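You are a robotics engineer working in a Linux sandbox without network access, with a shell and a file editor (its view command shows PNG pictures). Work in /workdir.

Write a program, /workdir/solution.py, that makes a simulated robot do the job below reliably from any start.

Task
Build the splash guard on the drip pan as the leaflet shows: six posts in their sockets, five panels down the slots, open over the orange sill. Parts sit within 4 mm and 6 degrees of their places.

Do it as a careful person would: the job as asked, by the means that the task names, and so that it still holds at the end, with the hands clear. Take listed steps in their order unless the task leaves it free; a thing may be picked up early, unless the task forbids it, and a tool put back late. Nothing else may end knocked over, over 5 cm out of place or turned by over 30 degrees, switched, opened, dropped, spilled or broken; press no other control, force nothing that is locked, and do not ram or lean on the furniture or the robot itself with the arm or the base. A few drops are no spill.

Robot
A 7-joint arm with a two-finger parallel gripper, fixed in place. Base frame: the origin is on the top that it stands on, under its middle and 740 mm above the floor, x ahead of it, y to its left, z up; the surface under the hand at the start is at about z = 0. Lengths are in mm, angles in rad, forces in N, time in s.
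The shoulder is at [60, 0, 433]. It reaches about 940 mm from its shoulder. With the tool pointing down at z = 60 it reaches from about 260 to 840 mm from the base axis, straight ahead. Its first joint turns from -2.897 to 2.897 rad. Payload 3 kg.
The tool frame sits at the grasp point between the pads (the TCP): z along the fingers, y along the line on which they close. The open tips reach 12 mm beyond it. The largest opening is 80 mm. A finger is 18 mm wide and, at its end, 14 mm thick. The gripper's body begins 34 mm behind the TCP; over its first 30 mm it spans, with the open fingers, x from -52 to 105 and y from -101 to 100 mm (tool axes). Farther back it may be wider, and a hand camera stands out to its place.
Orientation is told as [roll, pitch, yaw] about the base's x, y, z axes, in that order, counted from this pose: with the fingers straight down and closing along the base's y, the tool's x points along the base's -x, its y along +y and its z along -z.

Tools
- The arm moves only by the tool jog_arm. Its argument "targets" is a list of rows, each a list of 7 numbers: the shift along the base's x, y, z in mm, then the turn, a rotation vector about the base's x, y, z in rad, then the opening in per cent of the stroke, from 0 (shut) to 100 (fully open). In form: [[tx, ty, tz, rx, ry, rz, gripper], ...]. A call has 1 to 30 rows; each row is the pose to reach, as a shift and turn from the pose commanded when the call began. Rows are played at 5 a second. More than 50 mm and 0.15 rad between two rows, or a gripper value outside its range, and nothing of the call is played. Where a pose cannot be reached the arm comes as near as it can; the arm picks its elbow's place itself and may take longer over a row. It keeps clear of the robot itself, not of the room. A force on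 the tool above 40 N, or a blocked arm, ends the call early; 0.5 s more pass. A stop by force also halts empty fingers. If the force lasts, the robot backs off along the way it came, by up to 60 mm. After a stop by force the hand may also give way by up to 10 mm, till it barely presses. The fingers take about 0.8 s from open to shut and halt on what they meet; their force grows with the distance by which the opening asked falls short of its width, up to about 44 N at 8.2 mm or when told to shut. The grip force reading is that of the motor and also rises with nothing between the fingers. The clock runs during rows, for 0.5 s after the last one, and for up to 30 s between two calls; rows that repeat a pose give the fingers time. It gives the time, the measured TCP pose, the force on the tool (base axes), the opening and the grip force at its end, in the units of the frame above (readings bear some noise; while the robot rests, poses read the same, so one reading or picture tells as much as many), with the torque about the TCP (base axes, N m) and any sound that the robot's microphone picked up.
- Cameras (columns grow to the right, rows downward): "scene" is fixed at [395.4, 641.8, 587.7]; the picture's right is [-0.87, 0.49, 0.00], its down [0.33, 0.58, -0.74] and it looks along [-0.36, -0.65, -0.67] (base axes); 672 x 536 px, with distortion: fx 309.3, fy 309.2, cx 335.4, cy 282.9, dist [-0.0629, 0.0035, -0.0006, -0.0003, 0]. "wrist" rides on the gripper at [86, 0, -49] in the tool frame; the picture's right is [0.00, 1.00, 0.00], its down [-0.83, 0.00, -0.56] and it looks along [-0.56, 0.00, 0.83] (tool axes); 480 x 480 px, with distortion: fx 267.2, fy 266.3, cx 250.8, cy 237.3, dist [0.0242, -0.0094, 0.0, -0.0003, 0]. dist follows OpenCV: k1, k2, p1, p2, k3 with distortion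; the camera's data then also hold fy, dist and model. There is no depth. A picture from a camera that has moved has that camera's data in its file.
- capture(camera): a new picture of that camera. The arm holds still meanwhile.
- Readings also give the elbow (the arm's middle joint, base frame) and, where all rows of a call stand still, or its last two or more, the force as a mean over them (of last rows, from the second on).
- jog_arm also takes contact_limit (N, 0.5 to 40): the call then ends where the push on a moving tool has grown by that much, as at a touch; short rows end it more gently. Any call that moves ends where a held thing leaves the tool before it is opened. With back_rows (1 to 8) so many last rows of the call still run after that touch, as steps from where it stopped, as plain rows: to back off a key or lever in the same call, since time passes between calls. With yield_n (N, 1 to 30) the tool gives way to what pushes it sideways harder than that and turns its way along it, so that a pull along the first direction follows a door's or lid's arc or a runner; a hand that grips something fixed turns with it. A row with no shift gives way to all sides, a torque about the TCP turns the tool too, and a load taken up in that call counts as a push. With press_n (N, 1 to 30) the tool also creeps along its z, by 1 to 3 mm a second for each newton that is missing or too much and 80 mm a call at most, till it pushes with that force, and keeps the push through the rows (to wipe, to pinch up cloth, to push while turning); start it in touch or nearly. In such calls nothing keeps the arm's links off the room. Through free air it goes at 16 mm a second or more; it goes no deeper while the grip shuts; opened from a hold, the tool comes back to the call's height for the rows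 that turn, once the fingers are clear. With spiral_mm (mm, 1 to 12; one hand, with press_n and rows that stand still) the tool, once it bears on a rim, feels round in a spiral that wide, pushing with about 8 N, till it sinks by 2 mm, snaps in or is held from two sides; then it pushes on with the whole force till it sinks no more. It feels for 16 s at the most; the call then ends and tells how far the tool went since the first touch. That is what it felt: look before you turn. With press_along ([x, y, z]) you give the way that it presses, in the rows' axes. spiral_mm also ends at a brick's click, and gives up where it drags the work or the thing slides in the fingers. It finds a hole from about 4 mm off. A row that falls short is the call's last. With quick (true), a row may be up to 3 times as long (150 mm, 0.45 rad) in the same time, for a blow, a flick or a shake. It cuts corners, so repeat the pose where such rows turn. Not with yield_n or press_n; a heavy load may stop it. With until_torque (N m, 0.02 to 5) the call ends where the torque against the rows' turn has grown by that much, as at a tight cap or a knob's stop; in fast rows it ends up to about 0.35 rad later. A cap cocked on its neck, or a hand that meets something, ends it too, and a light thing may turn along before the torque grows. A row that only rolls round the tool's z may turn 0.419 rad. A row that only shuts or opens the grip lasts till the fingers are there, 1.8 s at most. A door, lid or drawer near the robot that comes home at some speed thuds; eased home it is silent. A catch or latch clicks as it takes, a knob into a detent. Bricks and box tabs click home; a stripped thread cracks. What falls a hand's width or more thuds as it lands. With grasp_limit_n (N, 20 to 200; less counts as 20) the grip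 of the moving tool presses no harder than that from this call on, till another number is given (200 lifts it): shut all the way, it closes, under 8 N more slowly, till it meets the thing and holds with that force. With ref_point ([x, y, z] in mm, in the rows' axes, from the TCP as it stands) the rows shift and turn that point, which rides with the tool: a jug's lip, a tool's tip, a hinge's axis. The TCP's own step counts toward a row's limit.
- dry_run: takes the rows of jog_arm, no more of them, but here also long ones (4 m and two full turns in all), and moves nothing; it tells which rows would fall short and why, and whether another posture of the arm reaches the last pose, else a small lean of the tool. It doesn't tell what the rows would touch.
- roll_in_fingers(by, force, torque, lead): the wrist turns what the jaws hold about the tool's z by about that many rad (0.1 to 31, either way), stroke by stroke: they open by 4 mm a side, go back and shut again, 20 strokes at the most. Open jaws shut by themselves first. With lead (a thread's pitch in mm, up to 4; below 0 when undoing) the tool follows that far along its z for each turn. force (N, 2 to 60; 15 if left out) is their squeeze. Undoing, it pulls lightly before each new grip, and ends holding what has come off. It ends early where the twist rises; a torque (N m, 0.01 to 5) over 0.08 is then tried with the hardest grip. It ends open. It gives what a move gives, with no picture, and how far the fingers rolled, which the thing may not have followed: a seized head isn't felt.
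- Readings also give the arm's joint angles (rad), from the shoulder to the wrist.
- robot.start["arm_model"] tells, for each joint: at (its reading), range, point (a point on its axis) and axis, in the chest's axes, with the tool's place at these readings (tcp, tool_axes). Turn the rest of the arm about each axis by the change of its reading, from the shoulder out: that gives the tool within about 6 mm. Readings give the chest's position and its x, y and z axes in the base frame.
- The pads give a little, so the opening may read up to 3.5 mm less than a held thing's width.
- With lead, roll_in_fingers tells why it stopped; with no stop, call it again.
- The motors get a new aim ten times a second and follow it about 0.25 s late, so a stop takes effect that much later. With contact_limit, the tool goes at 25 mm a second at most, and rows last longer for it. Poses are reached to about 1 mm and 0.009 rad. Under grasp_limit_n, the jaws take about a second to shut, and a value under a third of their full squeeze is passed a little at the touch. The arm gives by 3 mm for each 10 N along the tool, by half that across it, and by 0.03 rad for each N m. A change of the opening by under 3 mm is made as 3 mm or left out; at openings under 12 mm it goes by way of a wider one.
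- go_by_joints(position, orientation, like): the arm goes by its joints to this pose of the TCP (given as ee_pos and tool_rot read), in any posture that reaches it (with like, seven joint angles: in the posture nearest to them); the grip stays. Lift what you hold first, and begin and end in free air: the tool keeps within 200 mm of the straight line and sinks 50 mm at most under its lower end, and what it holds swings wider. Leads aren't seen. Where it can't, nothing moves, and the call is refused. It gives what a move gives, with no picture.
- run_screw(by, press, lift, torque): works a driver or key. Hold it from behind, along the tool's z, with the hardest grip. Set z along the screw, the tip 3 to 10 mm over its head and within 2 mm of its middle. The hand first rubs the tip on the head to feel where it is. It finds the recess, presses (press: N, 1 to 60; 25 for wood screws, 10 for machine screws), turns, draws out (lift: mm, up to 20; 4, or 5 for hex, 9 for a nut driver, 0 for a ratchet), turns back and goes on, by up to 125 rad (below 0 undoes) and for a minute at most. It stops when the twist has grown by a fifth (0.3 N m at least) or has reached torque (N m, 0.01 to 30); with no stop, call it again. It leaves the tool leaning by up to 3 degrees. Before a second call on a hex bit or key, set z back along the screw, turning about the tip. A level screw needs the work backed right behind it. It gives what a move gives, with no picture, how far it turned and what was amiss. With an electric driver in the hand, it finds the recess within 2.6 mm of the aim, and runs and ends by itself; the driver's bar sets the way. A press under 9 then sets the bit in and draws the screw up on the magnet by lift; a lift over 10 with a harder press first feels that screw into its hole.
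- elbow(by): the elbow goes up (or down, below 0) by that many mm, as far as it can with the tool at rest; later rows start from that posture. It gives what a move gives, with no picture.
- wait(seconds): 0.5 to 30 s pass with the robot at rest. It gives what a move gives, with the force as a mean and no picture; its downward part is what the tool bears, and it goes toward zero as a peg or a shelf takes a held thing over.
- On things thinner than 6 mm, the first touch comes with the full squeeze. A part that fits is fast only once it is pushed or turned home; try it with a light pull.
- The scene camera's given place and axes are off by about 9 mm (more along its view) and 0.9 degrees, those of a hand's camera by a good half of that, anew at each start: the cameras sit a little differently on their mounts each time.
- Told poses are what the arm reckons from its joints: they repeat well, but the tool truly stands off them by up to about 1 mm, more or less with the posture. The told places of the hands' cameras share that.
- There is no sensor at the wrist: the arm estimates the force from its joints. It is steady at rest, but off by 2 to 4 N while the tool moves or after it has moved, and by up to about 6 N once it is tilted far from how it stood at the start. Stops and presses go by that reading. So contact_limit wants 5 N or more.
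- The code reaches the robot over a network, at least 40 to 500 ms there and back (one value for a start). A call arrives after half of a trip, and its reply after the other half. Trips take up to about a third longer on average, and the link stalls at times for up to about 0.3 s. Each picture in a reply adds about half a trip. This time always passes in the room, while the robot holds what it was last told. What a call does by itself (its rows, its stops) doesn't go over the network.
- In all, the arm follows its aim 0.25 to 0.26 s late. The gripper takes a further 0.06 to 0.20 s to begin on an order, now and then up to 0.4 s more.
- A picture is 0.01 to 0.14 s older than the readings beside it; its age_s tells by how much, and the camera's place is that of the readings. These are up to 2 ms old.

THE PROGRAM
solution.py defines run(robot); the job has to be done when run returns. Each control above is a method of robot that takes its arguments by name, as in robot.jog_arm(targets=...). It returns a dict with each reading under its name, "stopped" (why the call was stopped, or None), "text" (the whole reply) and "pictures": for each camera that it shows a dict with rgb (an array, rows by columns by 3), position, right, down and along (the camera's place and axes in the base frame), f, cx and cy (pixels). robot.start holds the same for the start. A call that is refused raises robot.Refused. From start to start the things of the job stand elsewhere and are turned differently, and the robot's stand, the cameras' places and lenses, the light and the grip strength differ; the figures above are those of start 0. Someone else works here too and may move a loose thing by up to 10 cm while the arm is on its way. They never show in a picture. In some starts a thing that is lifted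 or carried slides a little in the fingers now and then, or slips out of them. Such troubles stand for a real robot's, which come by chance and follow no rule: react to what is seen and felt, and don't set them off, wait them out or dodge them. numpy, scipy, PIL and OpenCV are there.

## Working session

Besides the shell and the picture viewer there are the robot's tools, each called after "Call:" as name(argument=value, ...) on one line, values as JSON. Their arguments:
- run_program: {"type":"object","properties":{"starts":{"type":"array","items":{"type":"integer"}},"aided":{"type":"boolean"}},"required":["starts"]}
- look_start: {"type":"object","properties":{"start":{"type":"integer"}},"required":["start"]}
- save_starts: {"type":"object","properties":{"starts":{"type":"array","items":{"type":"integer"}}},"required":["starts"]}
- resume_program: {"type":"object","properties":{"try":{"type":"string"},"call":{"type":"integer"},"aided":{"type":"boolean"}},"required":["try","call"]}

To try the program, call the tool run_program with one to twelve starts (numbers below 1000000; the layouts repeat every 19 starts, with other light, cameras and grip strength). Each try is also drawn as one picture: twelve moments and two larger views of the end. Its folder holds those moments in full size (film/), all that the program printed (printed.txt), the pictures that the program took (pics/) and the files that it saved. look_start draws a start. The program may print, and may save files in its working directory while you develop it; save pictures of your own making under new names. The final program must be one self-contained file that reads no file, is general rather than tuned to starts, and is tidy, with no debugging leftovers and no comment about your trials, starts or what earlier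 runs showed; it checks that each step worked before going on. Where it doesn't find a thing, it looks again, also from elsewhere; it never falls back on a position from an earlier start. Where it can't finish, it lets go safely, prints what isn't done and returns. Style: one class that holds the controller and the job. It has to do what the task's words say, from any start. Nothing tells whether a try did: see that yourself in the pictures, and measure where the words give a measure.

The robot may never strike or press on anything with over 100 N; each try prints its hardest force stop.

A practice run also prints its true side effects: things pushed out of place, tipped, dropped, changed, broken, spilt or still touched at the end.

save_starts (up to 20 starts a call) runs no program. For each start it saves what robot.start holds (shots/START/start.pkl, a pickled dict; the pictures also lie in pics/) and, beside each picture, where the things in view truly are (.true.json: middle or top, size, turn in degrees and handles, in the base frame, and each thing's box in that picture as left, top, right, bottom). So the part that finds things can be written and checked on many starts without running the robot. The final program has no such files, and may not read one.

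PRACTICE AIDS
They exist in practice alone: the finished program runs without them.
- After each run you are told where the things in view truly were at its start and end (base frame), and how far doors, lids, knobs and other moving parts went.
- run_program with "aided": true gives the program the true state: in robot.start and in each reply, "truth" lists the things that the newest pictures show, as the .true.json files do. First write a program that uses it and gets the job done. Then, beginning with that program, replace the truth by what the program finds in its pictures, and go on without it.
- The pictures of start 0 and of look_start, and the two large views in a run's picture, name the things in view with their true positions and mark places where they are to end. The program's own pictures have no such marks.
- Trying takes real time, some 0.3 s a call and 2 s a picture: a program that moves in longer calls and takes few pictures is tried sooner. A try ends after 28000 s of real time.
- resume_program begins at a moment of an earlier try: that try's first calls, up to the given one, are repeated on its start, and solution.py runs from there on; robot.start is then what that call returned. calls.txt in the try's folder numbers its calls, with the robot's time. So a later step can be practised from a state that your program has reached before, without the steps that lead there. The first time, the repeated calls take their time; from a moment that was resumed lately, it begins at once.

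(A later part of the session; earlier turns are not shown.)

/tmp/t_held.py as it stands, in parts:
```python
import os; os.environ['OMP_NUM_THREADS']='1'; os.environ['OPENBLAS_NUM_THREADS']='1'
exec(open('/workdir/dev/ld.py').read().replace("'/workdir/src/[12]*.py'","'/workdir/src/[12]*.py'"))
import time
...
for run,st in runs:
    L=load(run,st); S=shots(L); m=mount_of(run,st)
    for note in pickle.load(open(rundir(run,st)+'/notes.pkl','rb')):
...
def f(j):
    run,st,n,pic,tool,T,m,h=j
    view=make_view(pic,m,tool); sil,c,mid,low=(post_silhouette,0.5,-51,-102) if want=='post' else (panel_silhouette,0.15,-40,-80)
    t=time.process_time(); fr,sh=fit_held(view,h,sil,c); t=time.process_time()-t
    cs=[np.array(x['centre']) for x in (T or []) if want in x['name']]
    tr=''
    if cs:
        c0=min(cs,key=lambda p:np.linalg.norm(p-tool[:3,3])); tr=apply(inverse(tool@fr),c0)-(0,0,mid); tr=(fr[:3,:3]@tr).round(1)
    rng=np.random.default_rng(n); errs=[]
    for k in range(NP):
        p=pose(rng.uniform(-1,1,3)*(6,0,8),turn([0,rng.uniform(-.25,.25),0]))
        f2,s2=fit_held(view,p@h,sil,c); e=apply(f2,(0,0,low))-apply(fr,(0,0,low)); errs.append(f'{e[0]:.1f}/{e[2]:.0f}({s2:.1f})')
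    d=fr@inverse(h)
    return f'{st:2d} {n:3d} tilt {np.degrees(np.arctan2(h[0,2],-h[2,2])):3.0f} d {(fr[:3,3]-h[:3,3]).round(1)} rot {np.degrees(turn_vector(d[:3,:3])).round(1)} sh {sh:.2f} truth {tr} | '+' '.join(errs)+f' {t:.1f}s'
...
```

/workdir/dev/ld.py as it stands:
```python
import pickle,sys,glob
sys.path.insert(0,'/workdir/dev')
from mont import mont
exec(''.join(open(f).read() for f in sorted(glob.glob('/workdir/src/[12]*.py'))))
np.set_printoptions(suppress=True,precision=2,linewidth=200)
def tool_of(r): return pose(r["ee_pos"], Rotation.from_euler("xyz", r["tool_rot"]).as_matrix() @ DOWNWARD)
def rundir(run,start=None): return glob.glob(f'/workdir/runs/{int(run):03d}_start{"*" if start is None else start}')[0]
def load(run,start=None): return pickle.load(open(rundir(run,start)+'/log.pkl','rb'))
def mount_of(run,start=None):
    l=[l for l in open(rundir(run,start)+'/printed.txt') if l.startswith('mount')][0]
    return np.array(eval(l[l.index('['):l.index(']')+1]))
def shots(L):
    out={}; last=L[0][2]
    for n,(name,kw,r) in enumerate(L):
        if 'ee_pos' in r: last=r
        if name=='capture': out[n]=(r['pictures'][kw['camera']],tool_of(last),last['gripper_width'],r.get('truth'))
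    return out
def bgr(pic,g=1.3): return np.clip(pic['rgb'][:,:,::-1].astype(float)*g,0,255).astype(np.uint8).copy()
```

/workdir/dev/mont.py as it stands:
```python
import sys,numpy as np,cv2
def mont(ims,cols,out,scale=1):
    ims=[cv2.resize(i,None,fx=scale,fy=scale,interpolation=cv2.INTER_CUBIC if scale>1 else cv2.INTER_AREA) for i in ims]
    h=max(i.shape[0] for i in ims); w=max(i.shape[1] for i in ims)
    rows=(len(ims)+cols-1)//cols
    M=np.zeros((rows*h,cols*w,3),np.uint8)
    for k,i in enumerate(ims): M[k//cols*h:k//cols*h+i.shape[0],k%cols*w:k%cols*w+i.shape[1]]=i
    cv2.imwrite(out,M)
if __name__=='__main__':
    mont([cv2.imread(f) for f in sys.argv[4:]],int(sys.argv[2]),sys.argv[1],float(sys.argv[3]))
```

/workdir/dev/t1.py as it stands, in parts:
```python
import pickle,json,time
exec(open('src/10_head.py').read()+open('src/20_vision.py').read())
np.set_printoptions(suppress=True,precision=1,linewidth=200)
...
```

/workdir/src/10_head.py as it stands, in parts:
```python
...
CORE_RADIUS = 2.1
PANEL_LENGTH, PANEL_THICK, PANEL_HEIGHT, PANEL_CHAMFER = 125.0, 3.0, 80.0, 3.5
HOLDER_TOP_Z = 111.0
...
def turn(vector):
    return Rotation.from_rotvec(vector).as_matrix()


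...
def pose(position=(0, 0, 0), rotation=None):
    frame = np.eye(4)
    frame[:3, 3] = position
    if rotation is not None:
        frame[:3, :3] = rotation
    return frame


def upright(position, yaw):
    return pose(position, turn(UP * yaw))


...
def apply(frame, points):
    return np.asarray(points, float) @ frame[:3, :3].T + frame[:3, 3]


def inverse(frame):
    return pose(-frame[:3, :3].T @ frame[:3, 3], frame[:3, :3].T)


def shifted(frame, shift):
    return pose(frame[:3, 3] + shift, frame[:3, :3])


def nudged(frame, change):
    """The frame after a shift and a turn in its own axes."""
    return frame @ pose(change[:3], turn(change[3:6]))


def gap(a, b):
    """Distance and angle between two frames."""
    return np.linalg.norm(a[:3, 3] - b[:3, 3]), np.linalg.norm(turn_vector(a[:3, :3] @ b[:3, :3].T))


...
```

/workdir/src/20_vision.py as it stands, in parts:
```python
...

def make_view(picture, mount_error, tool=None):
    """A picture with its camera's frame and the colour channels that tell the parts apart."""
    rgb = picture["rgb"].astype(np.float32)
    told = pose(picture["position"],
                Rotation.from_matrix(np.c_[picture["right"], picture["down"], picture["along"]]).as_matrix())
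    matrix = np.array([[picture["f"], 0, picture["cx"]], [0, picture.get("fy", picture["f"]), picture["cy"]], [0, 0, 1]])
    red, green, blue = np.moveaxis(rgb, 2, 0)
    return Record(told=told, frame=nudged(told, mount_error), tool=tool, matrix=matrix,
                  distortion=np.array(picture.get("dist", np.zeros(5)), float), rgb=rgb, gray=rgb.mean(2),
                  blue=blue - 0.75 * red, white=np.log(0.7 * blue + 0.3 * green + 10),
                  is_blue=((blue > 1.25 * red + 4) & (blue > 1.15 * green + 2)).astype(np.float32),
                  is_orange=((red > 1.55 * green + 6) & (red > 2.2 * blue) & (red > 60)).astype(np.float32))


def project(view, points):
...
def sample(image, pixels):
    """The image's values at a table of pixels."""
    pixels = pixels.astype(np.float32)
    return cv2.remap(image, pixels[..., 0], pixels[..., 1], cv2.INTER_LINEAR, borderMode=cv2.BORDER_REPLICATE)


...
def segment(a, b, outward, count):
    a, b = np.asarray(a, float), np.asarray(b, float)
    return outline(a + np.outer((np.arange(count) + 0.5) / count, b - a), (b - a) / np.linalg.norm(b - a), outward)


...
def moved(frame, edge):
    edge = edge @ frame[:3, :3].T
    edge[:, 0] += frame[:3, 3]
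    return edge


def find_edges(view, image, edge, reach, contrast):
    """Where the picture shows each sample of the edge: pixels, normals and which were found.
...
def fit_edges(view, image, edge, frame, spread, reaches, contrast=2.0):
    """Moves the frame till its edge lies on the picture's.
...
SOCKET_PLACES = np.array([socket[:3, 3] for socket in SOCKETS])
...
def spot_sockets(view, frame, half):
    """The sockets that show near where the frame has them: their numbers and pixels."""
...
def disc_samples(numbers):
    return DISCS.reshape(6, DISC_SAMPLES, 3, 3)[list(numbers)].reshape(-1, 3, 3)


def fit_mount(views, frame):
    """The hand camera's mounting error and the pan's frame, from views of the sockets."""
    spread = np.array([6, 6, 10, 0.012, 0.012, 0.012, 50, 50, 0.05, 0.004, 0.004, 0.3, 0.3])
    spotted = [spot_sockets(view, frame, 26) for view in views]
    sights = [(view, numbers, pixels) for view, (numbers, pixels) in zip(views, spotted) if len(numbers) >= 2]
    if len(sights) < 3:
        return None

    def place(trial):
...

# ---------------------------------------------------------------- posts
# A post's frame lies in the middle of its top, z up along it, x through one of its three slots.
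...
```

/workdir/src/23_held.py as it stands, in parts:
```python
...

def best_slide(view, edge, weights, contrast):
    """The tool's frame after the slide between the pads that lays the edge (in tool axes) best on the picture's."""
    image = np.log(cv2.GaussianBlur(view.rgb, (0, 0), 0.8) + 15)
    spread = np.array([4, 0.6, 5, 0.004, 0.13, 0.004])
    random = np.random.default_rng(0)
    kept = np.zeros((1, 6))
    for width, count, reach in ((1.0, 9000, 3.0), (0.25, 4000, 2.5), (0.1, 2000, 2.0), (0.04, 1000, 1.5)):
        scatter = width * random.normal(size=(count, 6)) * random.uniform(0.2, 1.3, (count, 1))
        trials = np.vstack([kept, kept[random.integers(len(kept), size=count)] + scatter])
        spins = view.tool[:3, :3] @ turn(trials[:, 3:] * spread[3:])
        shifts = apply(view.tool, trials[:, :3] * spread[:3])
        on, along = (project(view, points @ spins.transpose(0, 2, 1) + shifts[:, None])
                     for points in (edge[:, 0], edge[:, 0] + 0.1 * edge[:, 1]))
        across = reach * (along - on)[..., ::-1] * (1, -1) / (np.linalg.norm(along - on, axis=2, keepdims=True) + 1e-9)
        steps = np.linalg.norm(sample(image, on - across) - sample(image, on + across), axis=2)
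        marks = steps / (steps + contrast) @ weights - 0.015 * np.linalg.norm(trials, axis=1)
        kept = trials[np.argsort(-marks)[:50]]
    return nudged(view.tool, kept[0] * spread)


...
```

View /tmp/m.png

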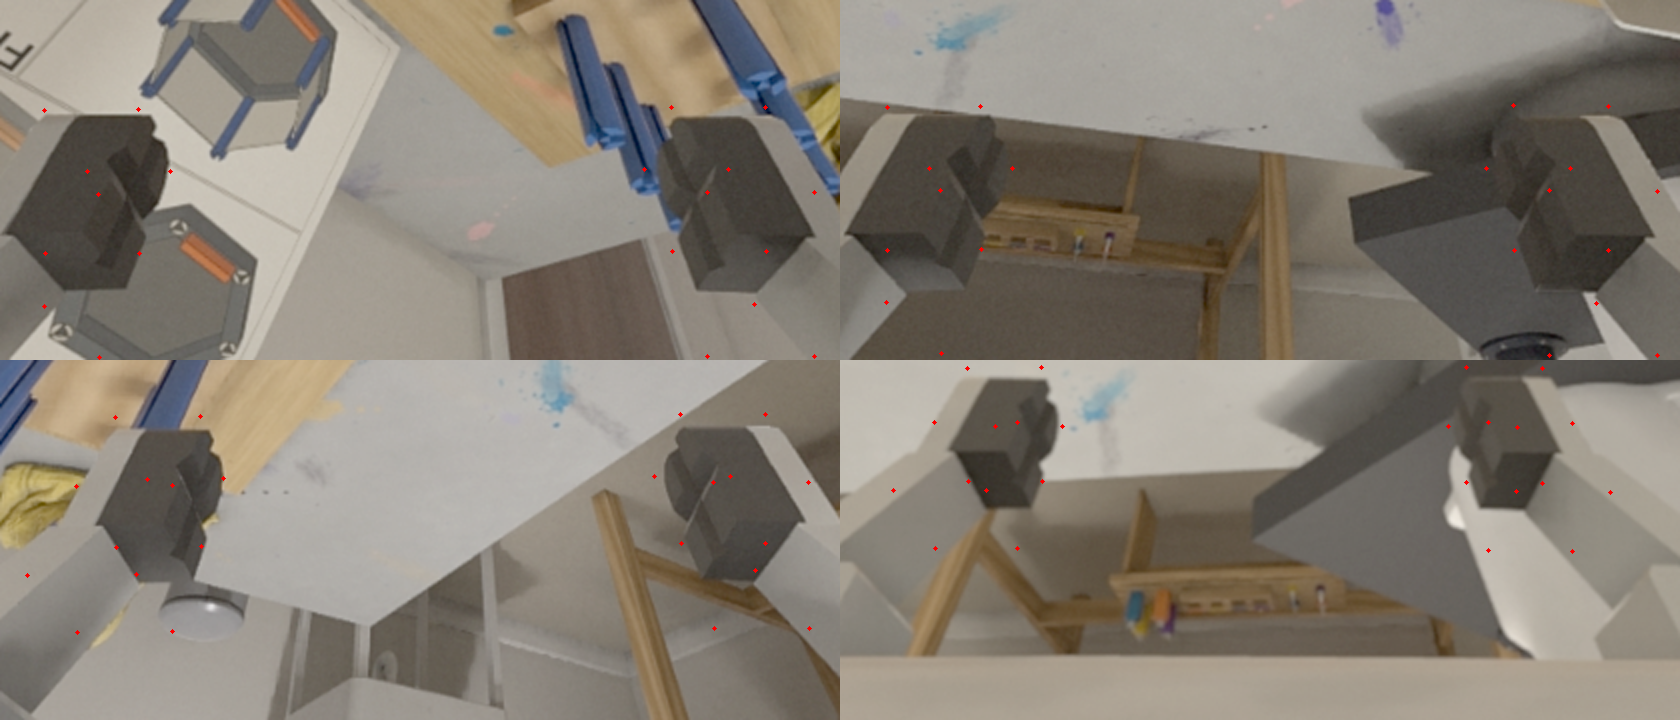

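```bash
cd /workdir && python3 - <<'EOF'
s=open('src/20_vision.py').read()
a=s.index('def fit_mount'); b=s.index('# ---------------------------------------------------------------- posts')
s=s[:a]+'''FINGER_TIPS = np.concatenate([segment((9, side * 42, 10.3), (9, side * 49, 10.3), (0, 0, 1), 10) for side in (-1, 1)])


def fit_mount(views, frame):
    """The hand camera's mounting error and the pan's frame, from views of the sockets and the open fingers."""
    spread = np.array([6, 6, 10, 0.012, 0.012, 0.012, 50, 50, 0.05, 0.004, 0.004, 0.3, 0.3, 3.0])
    spotted = [spot_sockets(view, frame, 26) for view in views]
    sights = [(view, numbers, pixels) for view, (numbers, pixels) in zip(views, spotted) if len(numbers) >= 2]
    if len(sights) < 3:
        return None

    def place(trial):
        for view in views:
            view.frame = nudged(view.told, trial[:6] * spread[:6])
        return nudged(frame, trial[6:12] * spread[6:12])

    def centre_misses(trial):
        pan = place(trial)
        return np.concatenate([(project(view, apply(pan, SOCKET_PLACES[numbers])) - pixels).ravel()
                               for view, numbers, pixels in sights] + [0.5 * trial])

    def edges(trial):
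        """Each edge with its view, its image, how far it is sought and by how many pixels it seems shifted."""
        pan, (bloom, tip_shift) = place(trial), trial[12:] * spread[12:]
        return ([(view, view.gray, moved(pan, disc_samples(numbers)), 2.5, bloom) for view, numbers, _ in sights]
                + [(view, view.rgb, moved(view.tool, FINGER_TIPS), 5.0, tip_shift) for view in views])

    def edge_misses(trial):
        misses = [((project(view, edge[:, 0]) - pixels) * normals).sum(1)[found] + shift
                  for (view, _, edge, _, shift), (pixels, normals, found) in zip(edges(trial), seen)]
        return np.concatenate(misses + [0.3 * trial])

    change = least_squares(centre_misses, np.zeros(len(spread)), loss="soft_l1").x
    for _ in range(2):
        seen = [find_edges(view, image, edge, reach, 3.0) for view, image, edge, reach, _ in edges(change)]
        result = least_squares(edge_misses, change, loss="cauchy", f_scale=0.4)
        change = result.x
    if np.percentile(np.abs(result.fun), 75) > 0.7:
        return None
    return change[:6] * spread[:6], place(change)


'''+s[b:]
s=s.replace('''def make_view(picture, mount_error, tool=None):
    """A picture with its camera's frame and the colour channels that tell the parts apart."""
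    rgb = picture["rgb"].astype(np.float32)
    told = pose(picture["position"],
                Rotation.from_matrix(np.c_[picture["right"], picture["down"], picture["along"]]).as_matrix())
''','''def camera_frame(picture):
    axes = np.c_[picture["right"], picture["down"], picture["along"]]
    return pose(picture["position"], Rotation.from_matrix(axes).as_matrix())


def make_view(picture, mount=np.eye(4), mount_error=np.zeros(6)):
    """A picture with the frames of its camera and of what carries it, and the channels that tell the parts apart."""
    rgb, told = picture["rgb"].astype(np.float32), camera_frame(picture)
''').replace("frame=nudged(told, mount_error), tool=tool, matrix=matrix","frame=nudged(told, mount_error), tool=told @ inverse(mount), matrix=matrix")
open('src/20_vision.py','w').write(s)
s=open('src/10_head.py').read().replace("125.0, 3.0, 80.0, 3.5","125.0, 3.0, 80.0, 3.05"); open('src/10_head.py','w').write(s)
s=open('dev/ld.py').read()
s+='''
def mnt(L): return inverse(tool_of(L[0][2]))@camera_frame(L[0][2]['pictures']['wrist'])
def calib(run,start):
    """mount error and pan by the present fit_mount, on the run's first four wrist views after the start"""
    L=load(run,start); S=shots(L); l=[l for l in open(rundir(run,start)+'/printed.txt') if l.startswith('mount')][0]
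    w=l[l.index(']')+1:].replace('[','').replace(']','').split(); pan=upright([float(x) for x in w[:3]],np.radians(float(w[3])))
    n0=[n for n in S if n+6 in S and n+2 in S and n+4 in S and abs(L[n-1][2]['joint angles'][0]-L[n+5][2]['joint angles'][0])<0.3][0]
    return fit_mount([make_view(S[n][0],mnt(L)) for n in range(n0,n0+7,2)],pan)
'''
open('dev/ld.py','w').write(s)
s=open('/tmp/t_held.py').read()
s=s.replace("m=mount_of(run,st)","m=(mnt(L),calib(run,st)[0]); print(st,m[1][:3],m[1][3:]*1e3,mount_of(run,st)[:3],mount_of(run,st)[3:]*1e3)").replace("view=make_view(pic,m,tool);","view=make_view(pic,*m); tool=view.tool; h=h.copy(); h[1,3]=0;")
open('/tmp/t_held.py','w').write(s)
EOF
python3 /tmp/t_held.py panel 4 9:11 9:14;  python3 /tmp/t_held.py post 4 9:11 9:14 9:2
```

```text
11 [ 0.66 -4.65 12.99] [-0.65  3.57 -6.4 ] [ 2.34 -5.45 12.89] [-3.5 -4.8  2.8]
14 [-4.34 -0.99  3.76] [-3.95 -0.31  6.95] [-3.72 -0.54  3.99] [-2.2 -2.1  5.9]
11 146 tilt  -0 d [14.2  0.3  6.4] rot [ 0.2 -8.8 -0.3] sh 0.74 truth [-11.7  -0.6  -5.7] | 1.2/-9(0.6) 0.1/-1(0.7) -5.6/-4(1.0) -5.5/-4(1.0) 0.2s
11 150 tilt  -0 d [-3.9  0.4  0.8] rot [-0.2  0.2  0.2] sh 1.00 truth [-0.2 -1.  -1.1] | 0.0/-0(1.0) 0.1/-0(1.0) -0.0/0(1.0) 0.1/-1(1.0) 0.2s
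11 164 tilt   0 d [-3.8  0.3  0.8] rot [-0.2  0.3  0.1] sh 0.99 truth [ 0.2 -0.4 -0.6] | -0.0/0(1.0) -0.0/-0(1.0) -0.0/0(1.0) -0.0/0(1.0) 0.2s
11 169 tilt   0 d [-3.9  0.4  0.9] rot [-0.3  0.3  0. ] sh 0.97 truth [ 1.6 -0.4 -1.1] | -0.0/0(1.0) -0.0/0(1.0) -1.1/2(0.8) 0.0/-0(1.0) 0.2s
11 183 tilt   0 d [-3.1  0.4  3.2] rot [-0.4  2.9 -0. ] sh 0.91 truth [-1.9 -0.3 -3.1] | 4.9/7(0.9) 4.9/7(0.9) 0.0/-0(0.9) 5.0/6(0.9) 0.2s
11 187 tilt   0 d [-3.1  0.4  0.2] rot [-0.3  0.2  0. ] sh 0.90 truth [-0.1 -0.7 -0.8] | 0.8/0(0.9) 1.9/1(0.8) -0.0/0(0.9) 6.4/-6(0.5) 0.2s
11 201 tilt  -0 d [-0.   0.4  0.8] rot [ 0.1 -0.1  0.2] sh 0.85 truth [-0.  -0.2 -0.7] | 0.3/-2(0.9) 0.1/-0(0.8) 0.1/-1(0.8) -0.0/0(0.9) 0.2s
11 206 tilt  -0 d [0.2 0.6 0.5] rot [-0.  -0.3  0. ] sh 1.00 truth [-1.  -1.1 -0.4] | 0.0/-0(1.0) -0.0/0(1.0) -0.0/0(1.0) 0.0/-0(1.0) 0.2s
11 220 tilt   0 d [-0.3  0.4  0.3] rot [-0.  -0.1  0. ] sh 1.00 truth [ 0.3 -0.4  0. ] | -0.1/0(1.0) -0.1/0(1.0) 0.0/-0(1.0) -0.1/0(1.0) 0.2s
11 224 tilt   0 d [-0.1  0.5 -0. ] rot [-0.1 -0.2 -0. ] sh 0.96 truth [ 0.2 -0.7 -0.2] | 0.1/-1(1.0) 0.1/-0(1.0) 0.0/-0(1.0) -0.1/0(1.0) 0.2s
14 135 tilt  -0 d [-2.7 -0.   0.9] rot [-0.1  0.2 -0. ] sh 0.99 truth [ 0.  -0.2 -1. ] | 7.9/6(0.8) 7.9/6(0.8) 6.3/-2(0.9) -0.0/0(1.0) 0.2s
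11 [ 0.66 -4.65 12.99] [-0.65  3.57 -6.4 ] [ 2.34 -5.45 12.89] [-3.5 -4.8  2.8]
14 [-4.34 -0.99  3.76] [-3.95 -0.31  6.95] [-3.72 -0.54  3.99] [-2.2 -2.1  5.9]
2 [ 1.57  3.93 -7.52] [-9.48 -5.14 -0.54] [ 1.97  3.85 -7.47] [-9.5 -7.5  2.2]
11  21 tilt   0 d [-0.7  0.5 -0.1] rot [ 0.3 -0.3 -0. ] sh 0.80 truth [-0.8  0.9 -0.4] | 0.0/-0(0.8) -0.0/0(0.8) 0.0/-0(0.8) -0.0/0(0.8) 0.4s
11  26 tilt  -1 d [ 3.9  0.6 -4.1] rot [ 0.3 -1.6  0. ] sh 0.87 truth [ 0.4 -0.8 -0.1] | -0.0/0(0.9) 0.0/-0(0.9) 0.0/-0(0.9) 0.0/-0(0.9) 0.3s
11  40 tilt  -0 d [-0.5  0.6  0.1] rot [ 0.3 -0.4 -0. ] sh 0.88 truth [ 0.8 -1.2 -0.2] | 0.0/0(0.9) -0.0/-0(0.9) 0.0/-0(0.9) 0.0/-0(0.9) 0.2s
11  45 tilt   1 d [-0.8  0.5 -0.1] rot [ 0.   0.3 -0. ] sh 0.86 truth [-0.6 -1.  -0.8] | -0.0/0(0.9) 0.0/0(0.9) -0.0/0(0.9) 0.0/-0(0.9) 0.3s
11  60 tilt  -0 d [-0.3  0.5  0.2] rot [ 0.3 -0.4  0.1] sh 0.80 truth [ 0.3 -0.8 -0.1] | -0.0/0(0.8) -0.0/0(0.8) 0.0/-0(0.8) 0.0/-0(0.8) 0.3s
11  64 tilt   1 d [-0.8  0.4  0.1] rot [-0.1  0.4 -0.1] sh 0.87 truth [ 1.3  0.3 -0. ] | 0.0/-0(0.9) 0.0/-0(0.9) -0.0/0(0.9) -0.0/0(0.9) 0.4s
11  73 tilt   1 d [-0.6  0.4 -0.3] rot [-0.1  0.3  0. ] sh 0.87 truth [-0.5 -0.1  0. ] | 0.0/0(0.9) 0.0/-0(0.9) 0.0/-0(0.9) -0.0/0(0.9) 0.3s
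11  89 tilt  -0 d [-0.3  0.6 -0.1] rot [-0.2 -0.3 -0. ] sh 0.92 truth [-0.4 -1.1 -0.1] | -0.0/-0(0.9) -0.0/0(0.9) -0.0/0(0.9) 0.0/0(0.9) 0.3s
11  93 tilt   0 d [-0.5  0.6 -0.1] rot [-0.   0.1 -0. ] sh 0.82 truth [-0.4 -1.3 -0.1] | 0.0/-0(0.8) 0.0/-0(0.8) 0.0/-0(0.8) -0.0/0(0.8) 0.3s
11 107 tilt  12 d [ 0.1  0.4 -0.5] rot [ 0.1 -0.2 -0.1] sh 0.83 truth [0.2 0.8 0.1] | -0.0/0(0.8) -0.1/0(0.9) -0.1/0(0.8) -0.1/0(0.9) 0.3s
11 111 tilt  12 d [-1.1  0.5 -0.2] rot [-0.6  0.4 -0.1] sh 0.57 truth [-0.8 -1.7  0.4] | -0.7/2(0.5) 25.7/11(0.3) -0.7/1(0.6) 33.8/2(0.4) 0.4s
11 125 tilt -12 d [-0.7  0.6  0.2] rot [ 0.4 -0.2 -0.1] sh 0.85 truth [-0.5 -1.5 -0.3] | -0.0/0(0.9) 1.2/-1(0.8) 1.3/-1(0.8) -0.0/0(0.9) 0.3s
11 130 tilt -16 d [ 0.1  1.2 -0.2] rot [ 1.2 -0.  -0.1] sh 0.76 truth [ 1.1 -0.4 -0.8] | -0.4/0(0.6) -0.5/0(0.6) -0.4/0(0.6) -0.1/0(0.8) 0.3s
14  21 tilt   0 d [ 0.8 -0.3 -0.3] rot [ 0.3 -0.3  0. ] sh 0.82 truth [-0.9  1.3  0.3] | -0.0/-0(0.8) 0.0/0(0.8) 0.0/-0(0.8) -0.0/0(0.8) 0.3s
14  26 tilt   0 d [ 0.2 -0.2  0. ] rot [-0.1  0.1  0. ] sh 0.83 truth [0.4 0.2 0.3] | -0.0/0(0.8) 0.0/-0(0.8) 0.0/-0(0.8) 0.0/0(0.8) 0.3s
14  40 tilt   0 d [ 0.8 -0.3  0.1] rot [-0.  -0.2 -0. ] sh 0.83 truth [ 0.4  1.4 -0.2] | 0.1/-0(0.8) 0.0/-0(0.8) -0.0/-0(0.9) 0.0/-0(0.9) 0.3s
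14  44 tilt   0 d [ 0.9 -0.2 -0.3] rot [ 0.  -0.3 -0. ] sh 0.75 truth [-0.3  0.6  0.5] | 0.0/0(0.8) 0.0/0(0.8) 0.0/-0(0.8) 0.0/-0(0.8) 0.3s
14  58 tilt -12 d [ 0.3 -0.1 -0.1] rot [-0.1 -0.2 -0. ] sh 0.89 truth [ 0.3 -0.5 -0.2] | -0.0/-0(0.9) -0.0/-0(0.9) 0.0/-0(0.9) -0.0/-0(0.9) 0.3s
14  62 tilt -12 d [ 0.5 -0.2 -0.1] rot [-0.2 -0.1 -0. ] sh 0.85 truth [-0.9  0.8  0.3] | -0.0/-0(0.9) 0.0/-0(0.9) 0.0/-0(0.9) 0.0/0(0.9) 0.3s
14  76 tilt   0 d [ 0.6 -0.3  0.1] rot [-0.1 -0.3 -0.1] sh 0.92 truth [0.4 0.6 0.3] | 0.0/-0(0.9) -0.0/0(0.9) -0.0/0(0.9) -0.0/0(0.9) 0.3s
14  80 tilt   1 d [ 0.6 -0.3  0. ] rot [ 0.  -0.1  0. ] sh 0.96 truth [ 0.1  0.5 -0. ] | -0.1/0(1.0) -0.0/0(1.0) -0.0/0(1.0) -0.0/0(1.0) 0.3s
14  94 tilt  32 d [ 1.1 -0.2 -0.4] rot [ 0.2 -0.  -0. ] sh 0.96 truth [-0.4  1.2  0.8] | -0.0/0(1.0) -0.0/-0(1.0) -0.0/0(1.0) 0.0/-0(1.0) 0.3s
14  98 tilt  32 d [ 0.5 -0.1 -0.2] rot [0.1 0.1 0. ] sh 0.84 truth [-1.7  0.3  0.9] | 0.0/0(0.8) -31.1/-22(0.5) -30.9/-23(0.4) -0.0/0(0.8) 0.3s
14 112 tilt  22 d [ 1.4 -0.2 -0.7] rot [ 0.4 -0.2  0. ] sh 0.95 truth [-0.1 -0.5  1.2] | 0.0/-0(0.9) -0.0/0(0.9) 0.0/-0(1.0) 0.0/-0(0.9) 0.3s
14 116 tilt  22 d [ 0.1 -0.2 -0. ] rot [-0.1  0.  -0. ] sh 0.93 truth [-1.8  0.   0.2] | -0.1/0(0.9) 0.0/-0(0.9) -0.0/0(0.9) -0.1/0(0.9) 0.3s
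 2  21 tilt  -0 d [-1.   0.4  1.1] rot [ 0.2 -0.2 -0.1] sh 0.93 truth [-0.5 -1.5 -1.2] | 0.1/-0(0.9) 0.0/-0(0.9) -0.0/0(0.9) -0.0/0(0.9) 0.3s
 2  27 tilt   0 d [-0.3  0.4  0.1] rot [-0.2  0.2  0. ] sh 0.89 truth [ 1.5  0.1 -0.4] | -0.0/0(0.9) 0.0/-0(0.9) -0.0/0(0.9) 0.1/-0(0.9) 0.3s
 2  41 tilt  -0 d [ 0.7  0.3 -1.3] rot [ 0.  -0.4 -0. ] sh 0.91 truth [ 0.6 -0.3  0.7] | 0.0/-0(0.9) 0.0/-0(0.9) -0.0/0(0.9) -0.0/0(0.9) 0.3s
 2  46 tilt   0 d [-0.2  0.5 -0.2] rot [-0.1  0.   0. ] sh 0.94 truth [ 0.5 -1.3  0.1] | 0.0/-0(0.9) 0.0/-0(0.9) 0.0/-0(0.9) 0.0/-0(0.9) 0.3s
 2  60 tilt  12 d [ 0.8  0.4 -0.8] rot [ 0.2 -0.  -0. ] sh 0.92 truth [-0.4 -0.8  0.9] | -0.0/0(0.9) -0.1/0(0.9) 0.0/-0(0.9) -0.0/0(0.9) 0.3s
 2  65 tilt  12 d [ 0.1  0.5 -0.2] rot [-0.2 -0.1 -0.1] sh 0.97 truth [-1.1 -1.3  0. ] | -0.0/0(1.0) 0.0/-0(1.0) 0.0/0(1.0) -0.0/0(1.0) 0.3s
 2  79 tilt   0 d [ 0.4  0.4 -1.2] rot [-0.2 -0.2 -0.1] sh 0.88 truth [-1.  -0.9  0.8] | 0.2/-0(0.9) 0.0/-0(0.9) 0.0/-0(0.9) -0.0/0(0.9) 0.3s
 2  84 tilt   0 d [-0.3  0.4  0. ] rot [ 0.2  0.1 -0.1] sh 0.85 truth [-0.9 -0.3  0.9] | -0.0/0(0.9) -0.1/0(0.8) -0.0/0(0.9) -0.0/0(0.9) 0.3s
 2  98 tilt  42 d [ 2.3  0.4 -1.5] rot [ 0.3 -0.1 -0.3] sh 0.92 truth [-2.5  0.   1.5] | 0.2/-0(1.0) -25.3/-20(0.5) -8.2/5(0.8) 0.0/0(0.9) 0.3s
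```

```bash
cd /workdir && python3 - <<'EOF'
s=open('src/23_held.py').read()
a=s.index('def best_slide')
s=s[:a]+'''def best_slide(view, edge, weights, contrast, breadth, random):
    """The tool's frame after the slide between the pads that lays the edge (in tool axes) best on the picture's."""
    image = np.log(cv2.GaussianBlur(view.rgb, (0, 0), 0.8) + 15)
    spread = np.array([4 * breadth, 0.5, 5 * breadth, 0.004, 0.13 * breadth ** 2, 0.003])
    kept = np.zeros((1, 6))
    for width, count, reach in ((1.0, 12000, 3.0), (0.25, 4000, 2.5), (0.1, 2000, 2.0), (0.04, 1000, 1.5)):
        scatter = width * random.normal(size=(count, 6)) * random.uniform(0.2, 1.3, (count, 1))
        trials = np.vstack([kept, kept[random.integers(len(kept), size=count)] + scatter])
        spins = view.tool[:3, :3] @ turn(trials[:, 3:] * spread[3:])
        shifts = apply(view.tool, trials[:, :3] * spread[:3])
        on, along = (project(view, points @ spins.transpose(0, 2, 1) + shifts[:, None])
                     for points in (edge[:, 0], edge[:, 0] + 0.1 * edge[:, 1]))
        across = reach * (along - on)[..., ::-1] * (1, -1) / (np.linalg.norm(along - on, axis=2, keepdims=True) + 1e-9)
        steps = np.linalg.norm(sample(image, on - across) - sample(image, on + across), axis=2)
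        marks = steps / (steps + contrast) @ weights - 0.02 * np.linalg.norm(trials, axis=1)
        kept = trials[np.argsort(-marks)[:50]]
    return nudged(view.tool, kept[0] * spread)


def fit_held(view, kind, held):
    """A part's frame in the tool's after it may have slid, and the share of its outline that shows there."""
    def outline_in_tool(frame):
        edges = kind.silhouette(apply(inverse(view.tool @ frame), view.frame[:3, 3]))
        return moved(frame, np.concatenate(edges)), np.concatenate([[1 / len(e) / len(edges)] * len(e) for e in edges])

    random, best, best_share = np.random.default_rng(0), held, 0.0
    for breadth in (0.3, 1.0, 1.0, 1.4):
        slid = inverse(view.tool) @ best_slide(view, *outline_in_tool(held), kind.contrast, breadth, random) @ held
        edge, weights = outline_in_tool(slid)
        frame, borne = fit_edges(view, view.rgb, edge, view.tool, (1.5, 1, 1.5, 0.01, 0.02, 0.004), (2.5, 1.5), 1.2)
        if borne @ weights > best_share + (0.08 if gap(slid, best)[1] > 0.04 else 0.0):
            best, best_share = inverse(view.tool) @ frame @ slid, borne @ weights
        if best_share > 0.82:
            break
    return best, best_share


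'''
open('src/23_held.py','w').write(s)
s=open('/tmp/t_held.py').read()
s=s.replace("fit_held(view,h,sil,c)","fit_held(view,K,h)").replace("fit_held(view,p@h,sil,c)","fit_held(view,K,p@fr)").replace("    t=time.process_time(); fr","    K=Record(silhouette=sil,contrast=c); t=time.process_time(); fr")
open('/tmp/t_held.py','w').write(s)
EOF
python3 /tmp/t_held.py panel 8 9:11 9:14;  python3 /tmp/t_held.py post 6 9:11 9:14 9:2 | grep -E '[1-9][0-9]*\.[0-9]/' 
```

```text
11 [ 0.66 -4.65 12.99] [-0.65  3.57 -6.4 ] [ 2.34 -5.45 12.89] [-3.5 -4.8  2.8]
14 [-4.34 -0.99  3.76] [-3.95 -0.31  6.95] [-3.72 -0.54  3.99] [-2.2 -2.1  5.9]
11 146 tilt  -0 d [-3.9  0.4  0.8] rot [-0.2  0.3  0.2] sh 0.96 truth [ 0.1 -0.9 -0.6] | -0.0/0(1.0) 6.7/-3(0.8) -0.1/1(1.0) -0.2/1(1.0) 6.9/-4(0.8) 6.6/-4(0.7) 0.1/-0(1.0) -0.1/-4(0.8) 0.3s
11 150 tilt  -0 d [-3.8  0.5  0.5] rot [-0.2  0.2  0.1] sh 1.00 truth [-0.3 -1.1 -0.9] | -0.1/0(1.0) -0.0/0(1.0) 0.9/0(0.9) 0.0/-0(1.0) 6.4/5(0.9) -0.0/0(1.0) -0.0/0(1.0) -0.1/1(1.0) 0.2s
11 164 tilt   0 d [-3.7  0.4  0.7] rot [-0.2  0.3  0. ] sh 0.99 truth [ 0.1 -0.5 -0.6] | -0.0/0(1.0) -0.0/0(1.0) 0.1/-0(1.0) -0.1/1(1.0) 0.0/-0(1.0) -0.5/-1(0.8) -1.3/3(0.8) -0.0/0(1.0) 0.3s
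11 169 tilt   0 d [-3.9  0.3  0.9] rot [-0.3  0.3  0.1] sh 0.97 truth [ 1.6 -0.4 -1.1] | -0.0/0(1.0) -0.1/1(1.0) -0.1/1(1.0) -0.1/0(1.0) 0.0/-0(1.0) -0.0/0(1.0) -0.1/1(1.0) -0.1/1(1.0) 0.2s
11 183 tilt   0 d [-3.1  0.6  0.5] rot [-0.3  0.4 -0.2] sh 0.99 truth [-0.1 -0.4 -0.4] | 8.4/9(0.9) 3.6/2(0.9) 3.5/3(0.9) 8.4/10(0.9) 3.5/3(0.9) 3.5/3(0.9) 0.0/-0(1.0) -0.0/0(1.0) 0.2s
11 187 tilt   0 d [-3.   0.4  0.6] rot [-0.3  0.6 -0. ] sh 0.88 truth [-0.5 -0.7 -1.2] | -0.2/0(0.9) -0.2/-0(0.9) -0.1/0(0.9) -0.1/0(0.9) -0.2/0(0.9) -0.8/-0(0.9) -0.1/0(0.9) -0.8/-0(0.9) 0.2s
11 201 tilt  -0 d [0.2 0.4 0.5] rot [ 0.1 -0.2  0.2] sh 0.85 truth [-0.2 -0.2 -0.4] | 0.0/-0(0.8) 0.1/-1(0.8) 0.0/-0(0.8) -0.1/1(0.9) -0.1/1(0.9) 0.2/-2(0.8) -0.2/1(0.9) -0.0/0(0.8) 0.2s
11 206 tilt  -0 d [0.2 0.6 0.5] rot [-0.  -0.2  0. ] sh 1.00 truth [-1.  -1.1 -0.4] | -2.8/8(0.8) -0.0/0(1.0) -0.0/0(1.0) -0.1/1(1.0) 0.0/-0(1.0) -6.5/-6(0.9) -1.6/6(0.8) 0.0/-0(1.0) 0.2s
11 220 tilt   0 d [-0.4  0.4  0.4] rot [-0. -0.  0.] sh 1.00 truth [ 0.4 -0.4 -0. ] | -0.1/1(1.0) -0.2/1(1.0) -0.0/-5(0.8) -0.1/0(1.0) 0.0/-0(1.0) -0.1/0(1.0) 0.1/-0(1.0) 0.1/-0(1.0) 0.2s
11 224 tilt   0 d [-0.4  0.5  0.3] rot [-0.1 -0.1 -0. ] sh 0.96 truth [ 0.4 -0.7 -0.5] | 0.1/-0(1.0) 0.1/-0(1.0) 0.1/-0(1.0) 0.2/-1(1.0) 1.9/-2(0.8) 0.1/-0(1.0) 0.1/-1(1.0) 1.5/-0(0.9) 0.2s
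14 135 tilt  -0 d [-2.5 -0.   0.5] rot [-0.1  0.1 -0.1] sh 0.99 truth [-0.1 -0.2 -0.7] | 14.0/9(0.7) -0.3/2(1.0) 6.3/-2(0.9) -0.1/0(1.0) 6.2/-1(0.9) 0.0/-0(1.0) 7.9/6(0.8) -0.3/2(1.0) 0.2s
11 111 tilt  12 d [-1.1  0.5 -0.2] rot [-0.5  0.4 -0.1] sh 0.58 truth [-0.9 -1.7  0.4] | 0.1/0(0.7) 26.0/11(0.3) -0.4/0(0.8) -1.2/3(0.7) -5.5/7(0.7) 0.1/-0(0.7) 1.3s
11 130 tilt -16 d [ 0.1  1.1 -0.2] rot [ 1.2 -0.  -0.1] sh 0.79 truth [ 1.2 -0.4 -0.9] | -0.0/0(0.8) -1.7/0(0.7) -0.0/0(0.8) -0.1/0(0.8) -0.1/0(0.8) -0.1/0(0.8) 1.6s
14  80 tilt   1 d [ 0.7 -0.3  0. ] rot [-0.  -0.1  0. ] sh 0.96 truth [ 0.1  0.5 -0. ] | -0.1/0(1.0) -0.1/0(1.0) -0.1/0(1.0) -3.6/4(0.8) -0.1/0(1.0) -0.1/0(0.9) 0.3s
14  98 tilt  32 d [ 0.6 -0.1 -0.2] rot [0.1 0.1 0. ] sh 0.84 truth [-1.7  0.3  1. ] | 0.0/-0(0.8) -23.2/-24(0.4) -23.3/-24(0.5) -0.0/0(0.8) 0.0/-0(0.8) -0.0/0(0.8) 0.4s
 2  98 tilt  42 d [ 2.1  0.4 -1.4] rot [ 0.2 -0.1 -0.2] sh 0.91 truth [-2.2  0.1  1.3] | 0.7/-1(1.0) -20.8/-22(0.4) -16.5/-27(0.5) 0.3/-0(0.9) -19.1/-25(0.5) 0.4/-0(0.9) 0.3s
```

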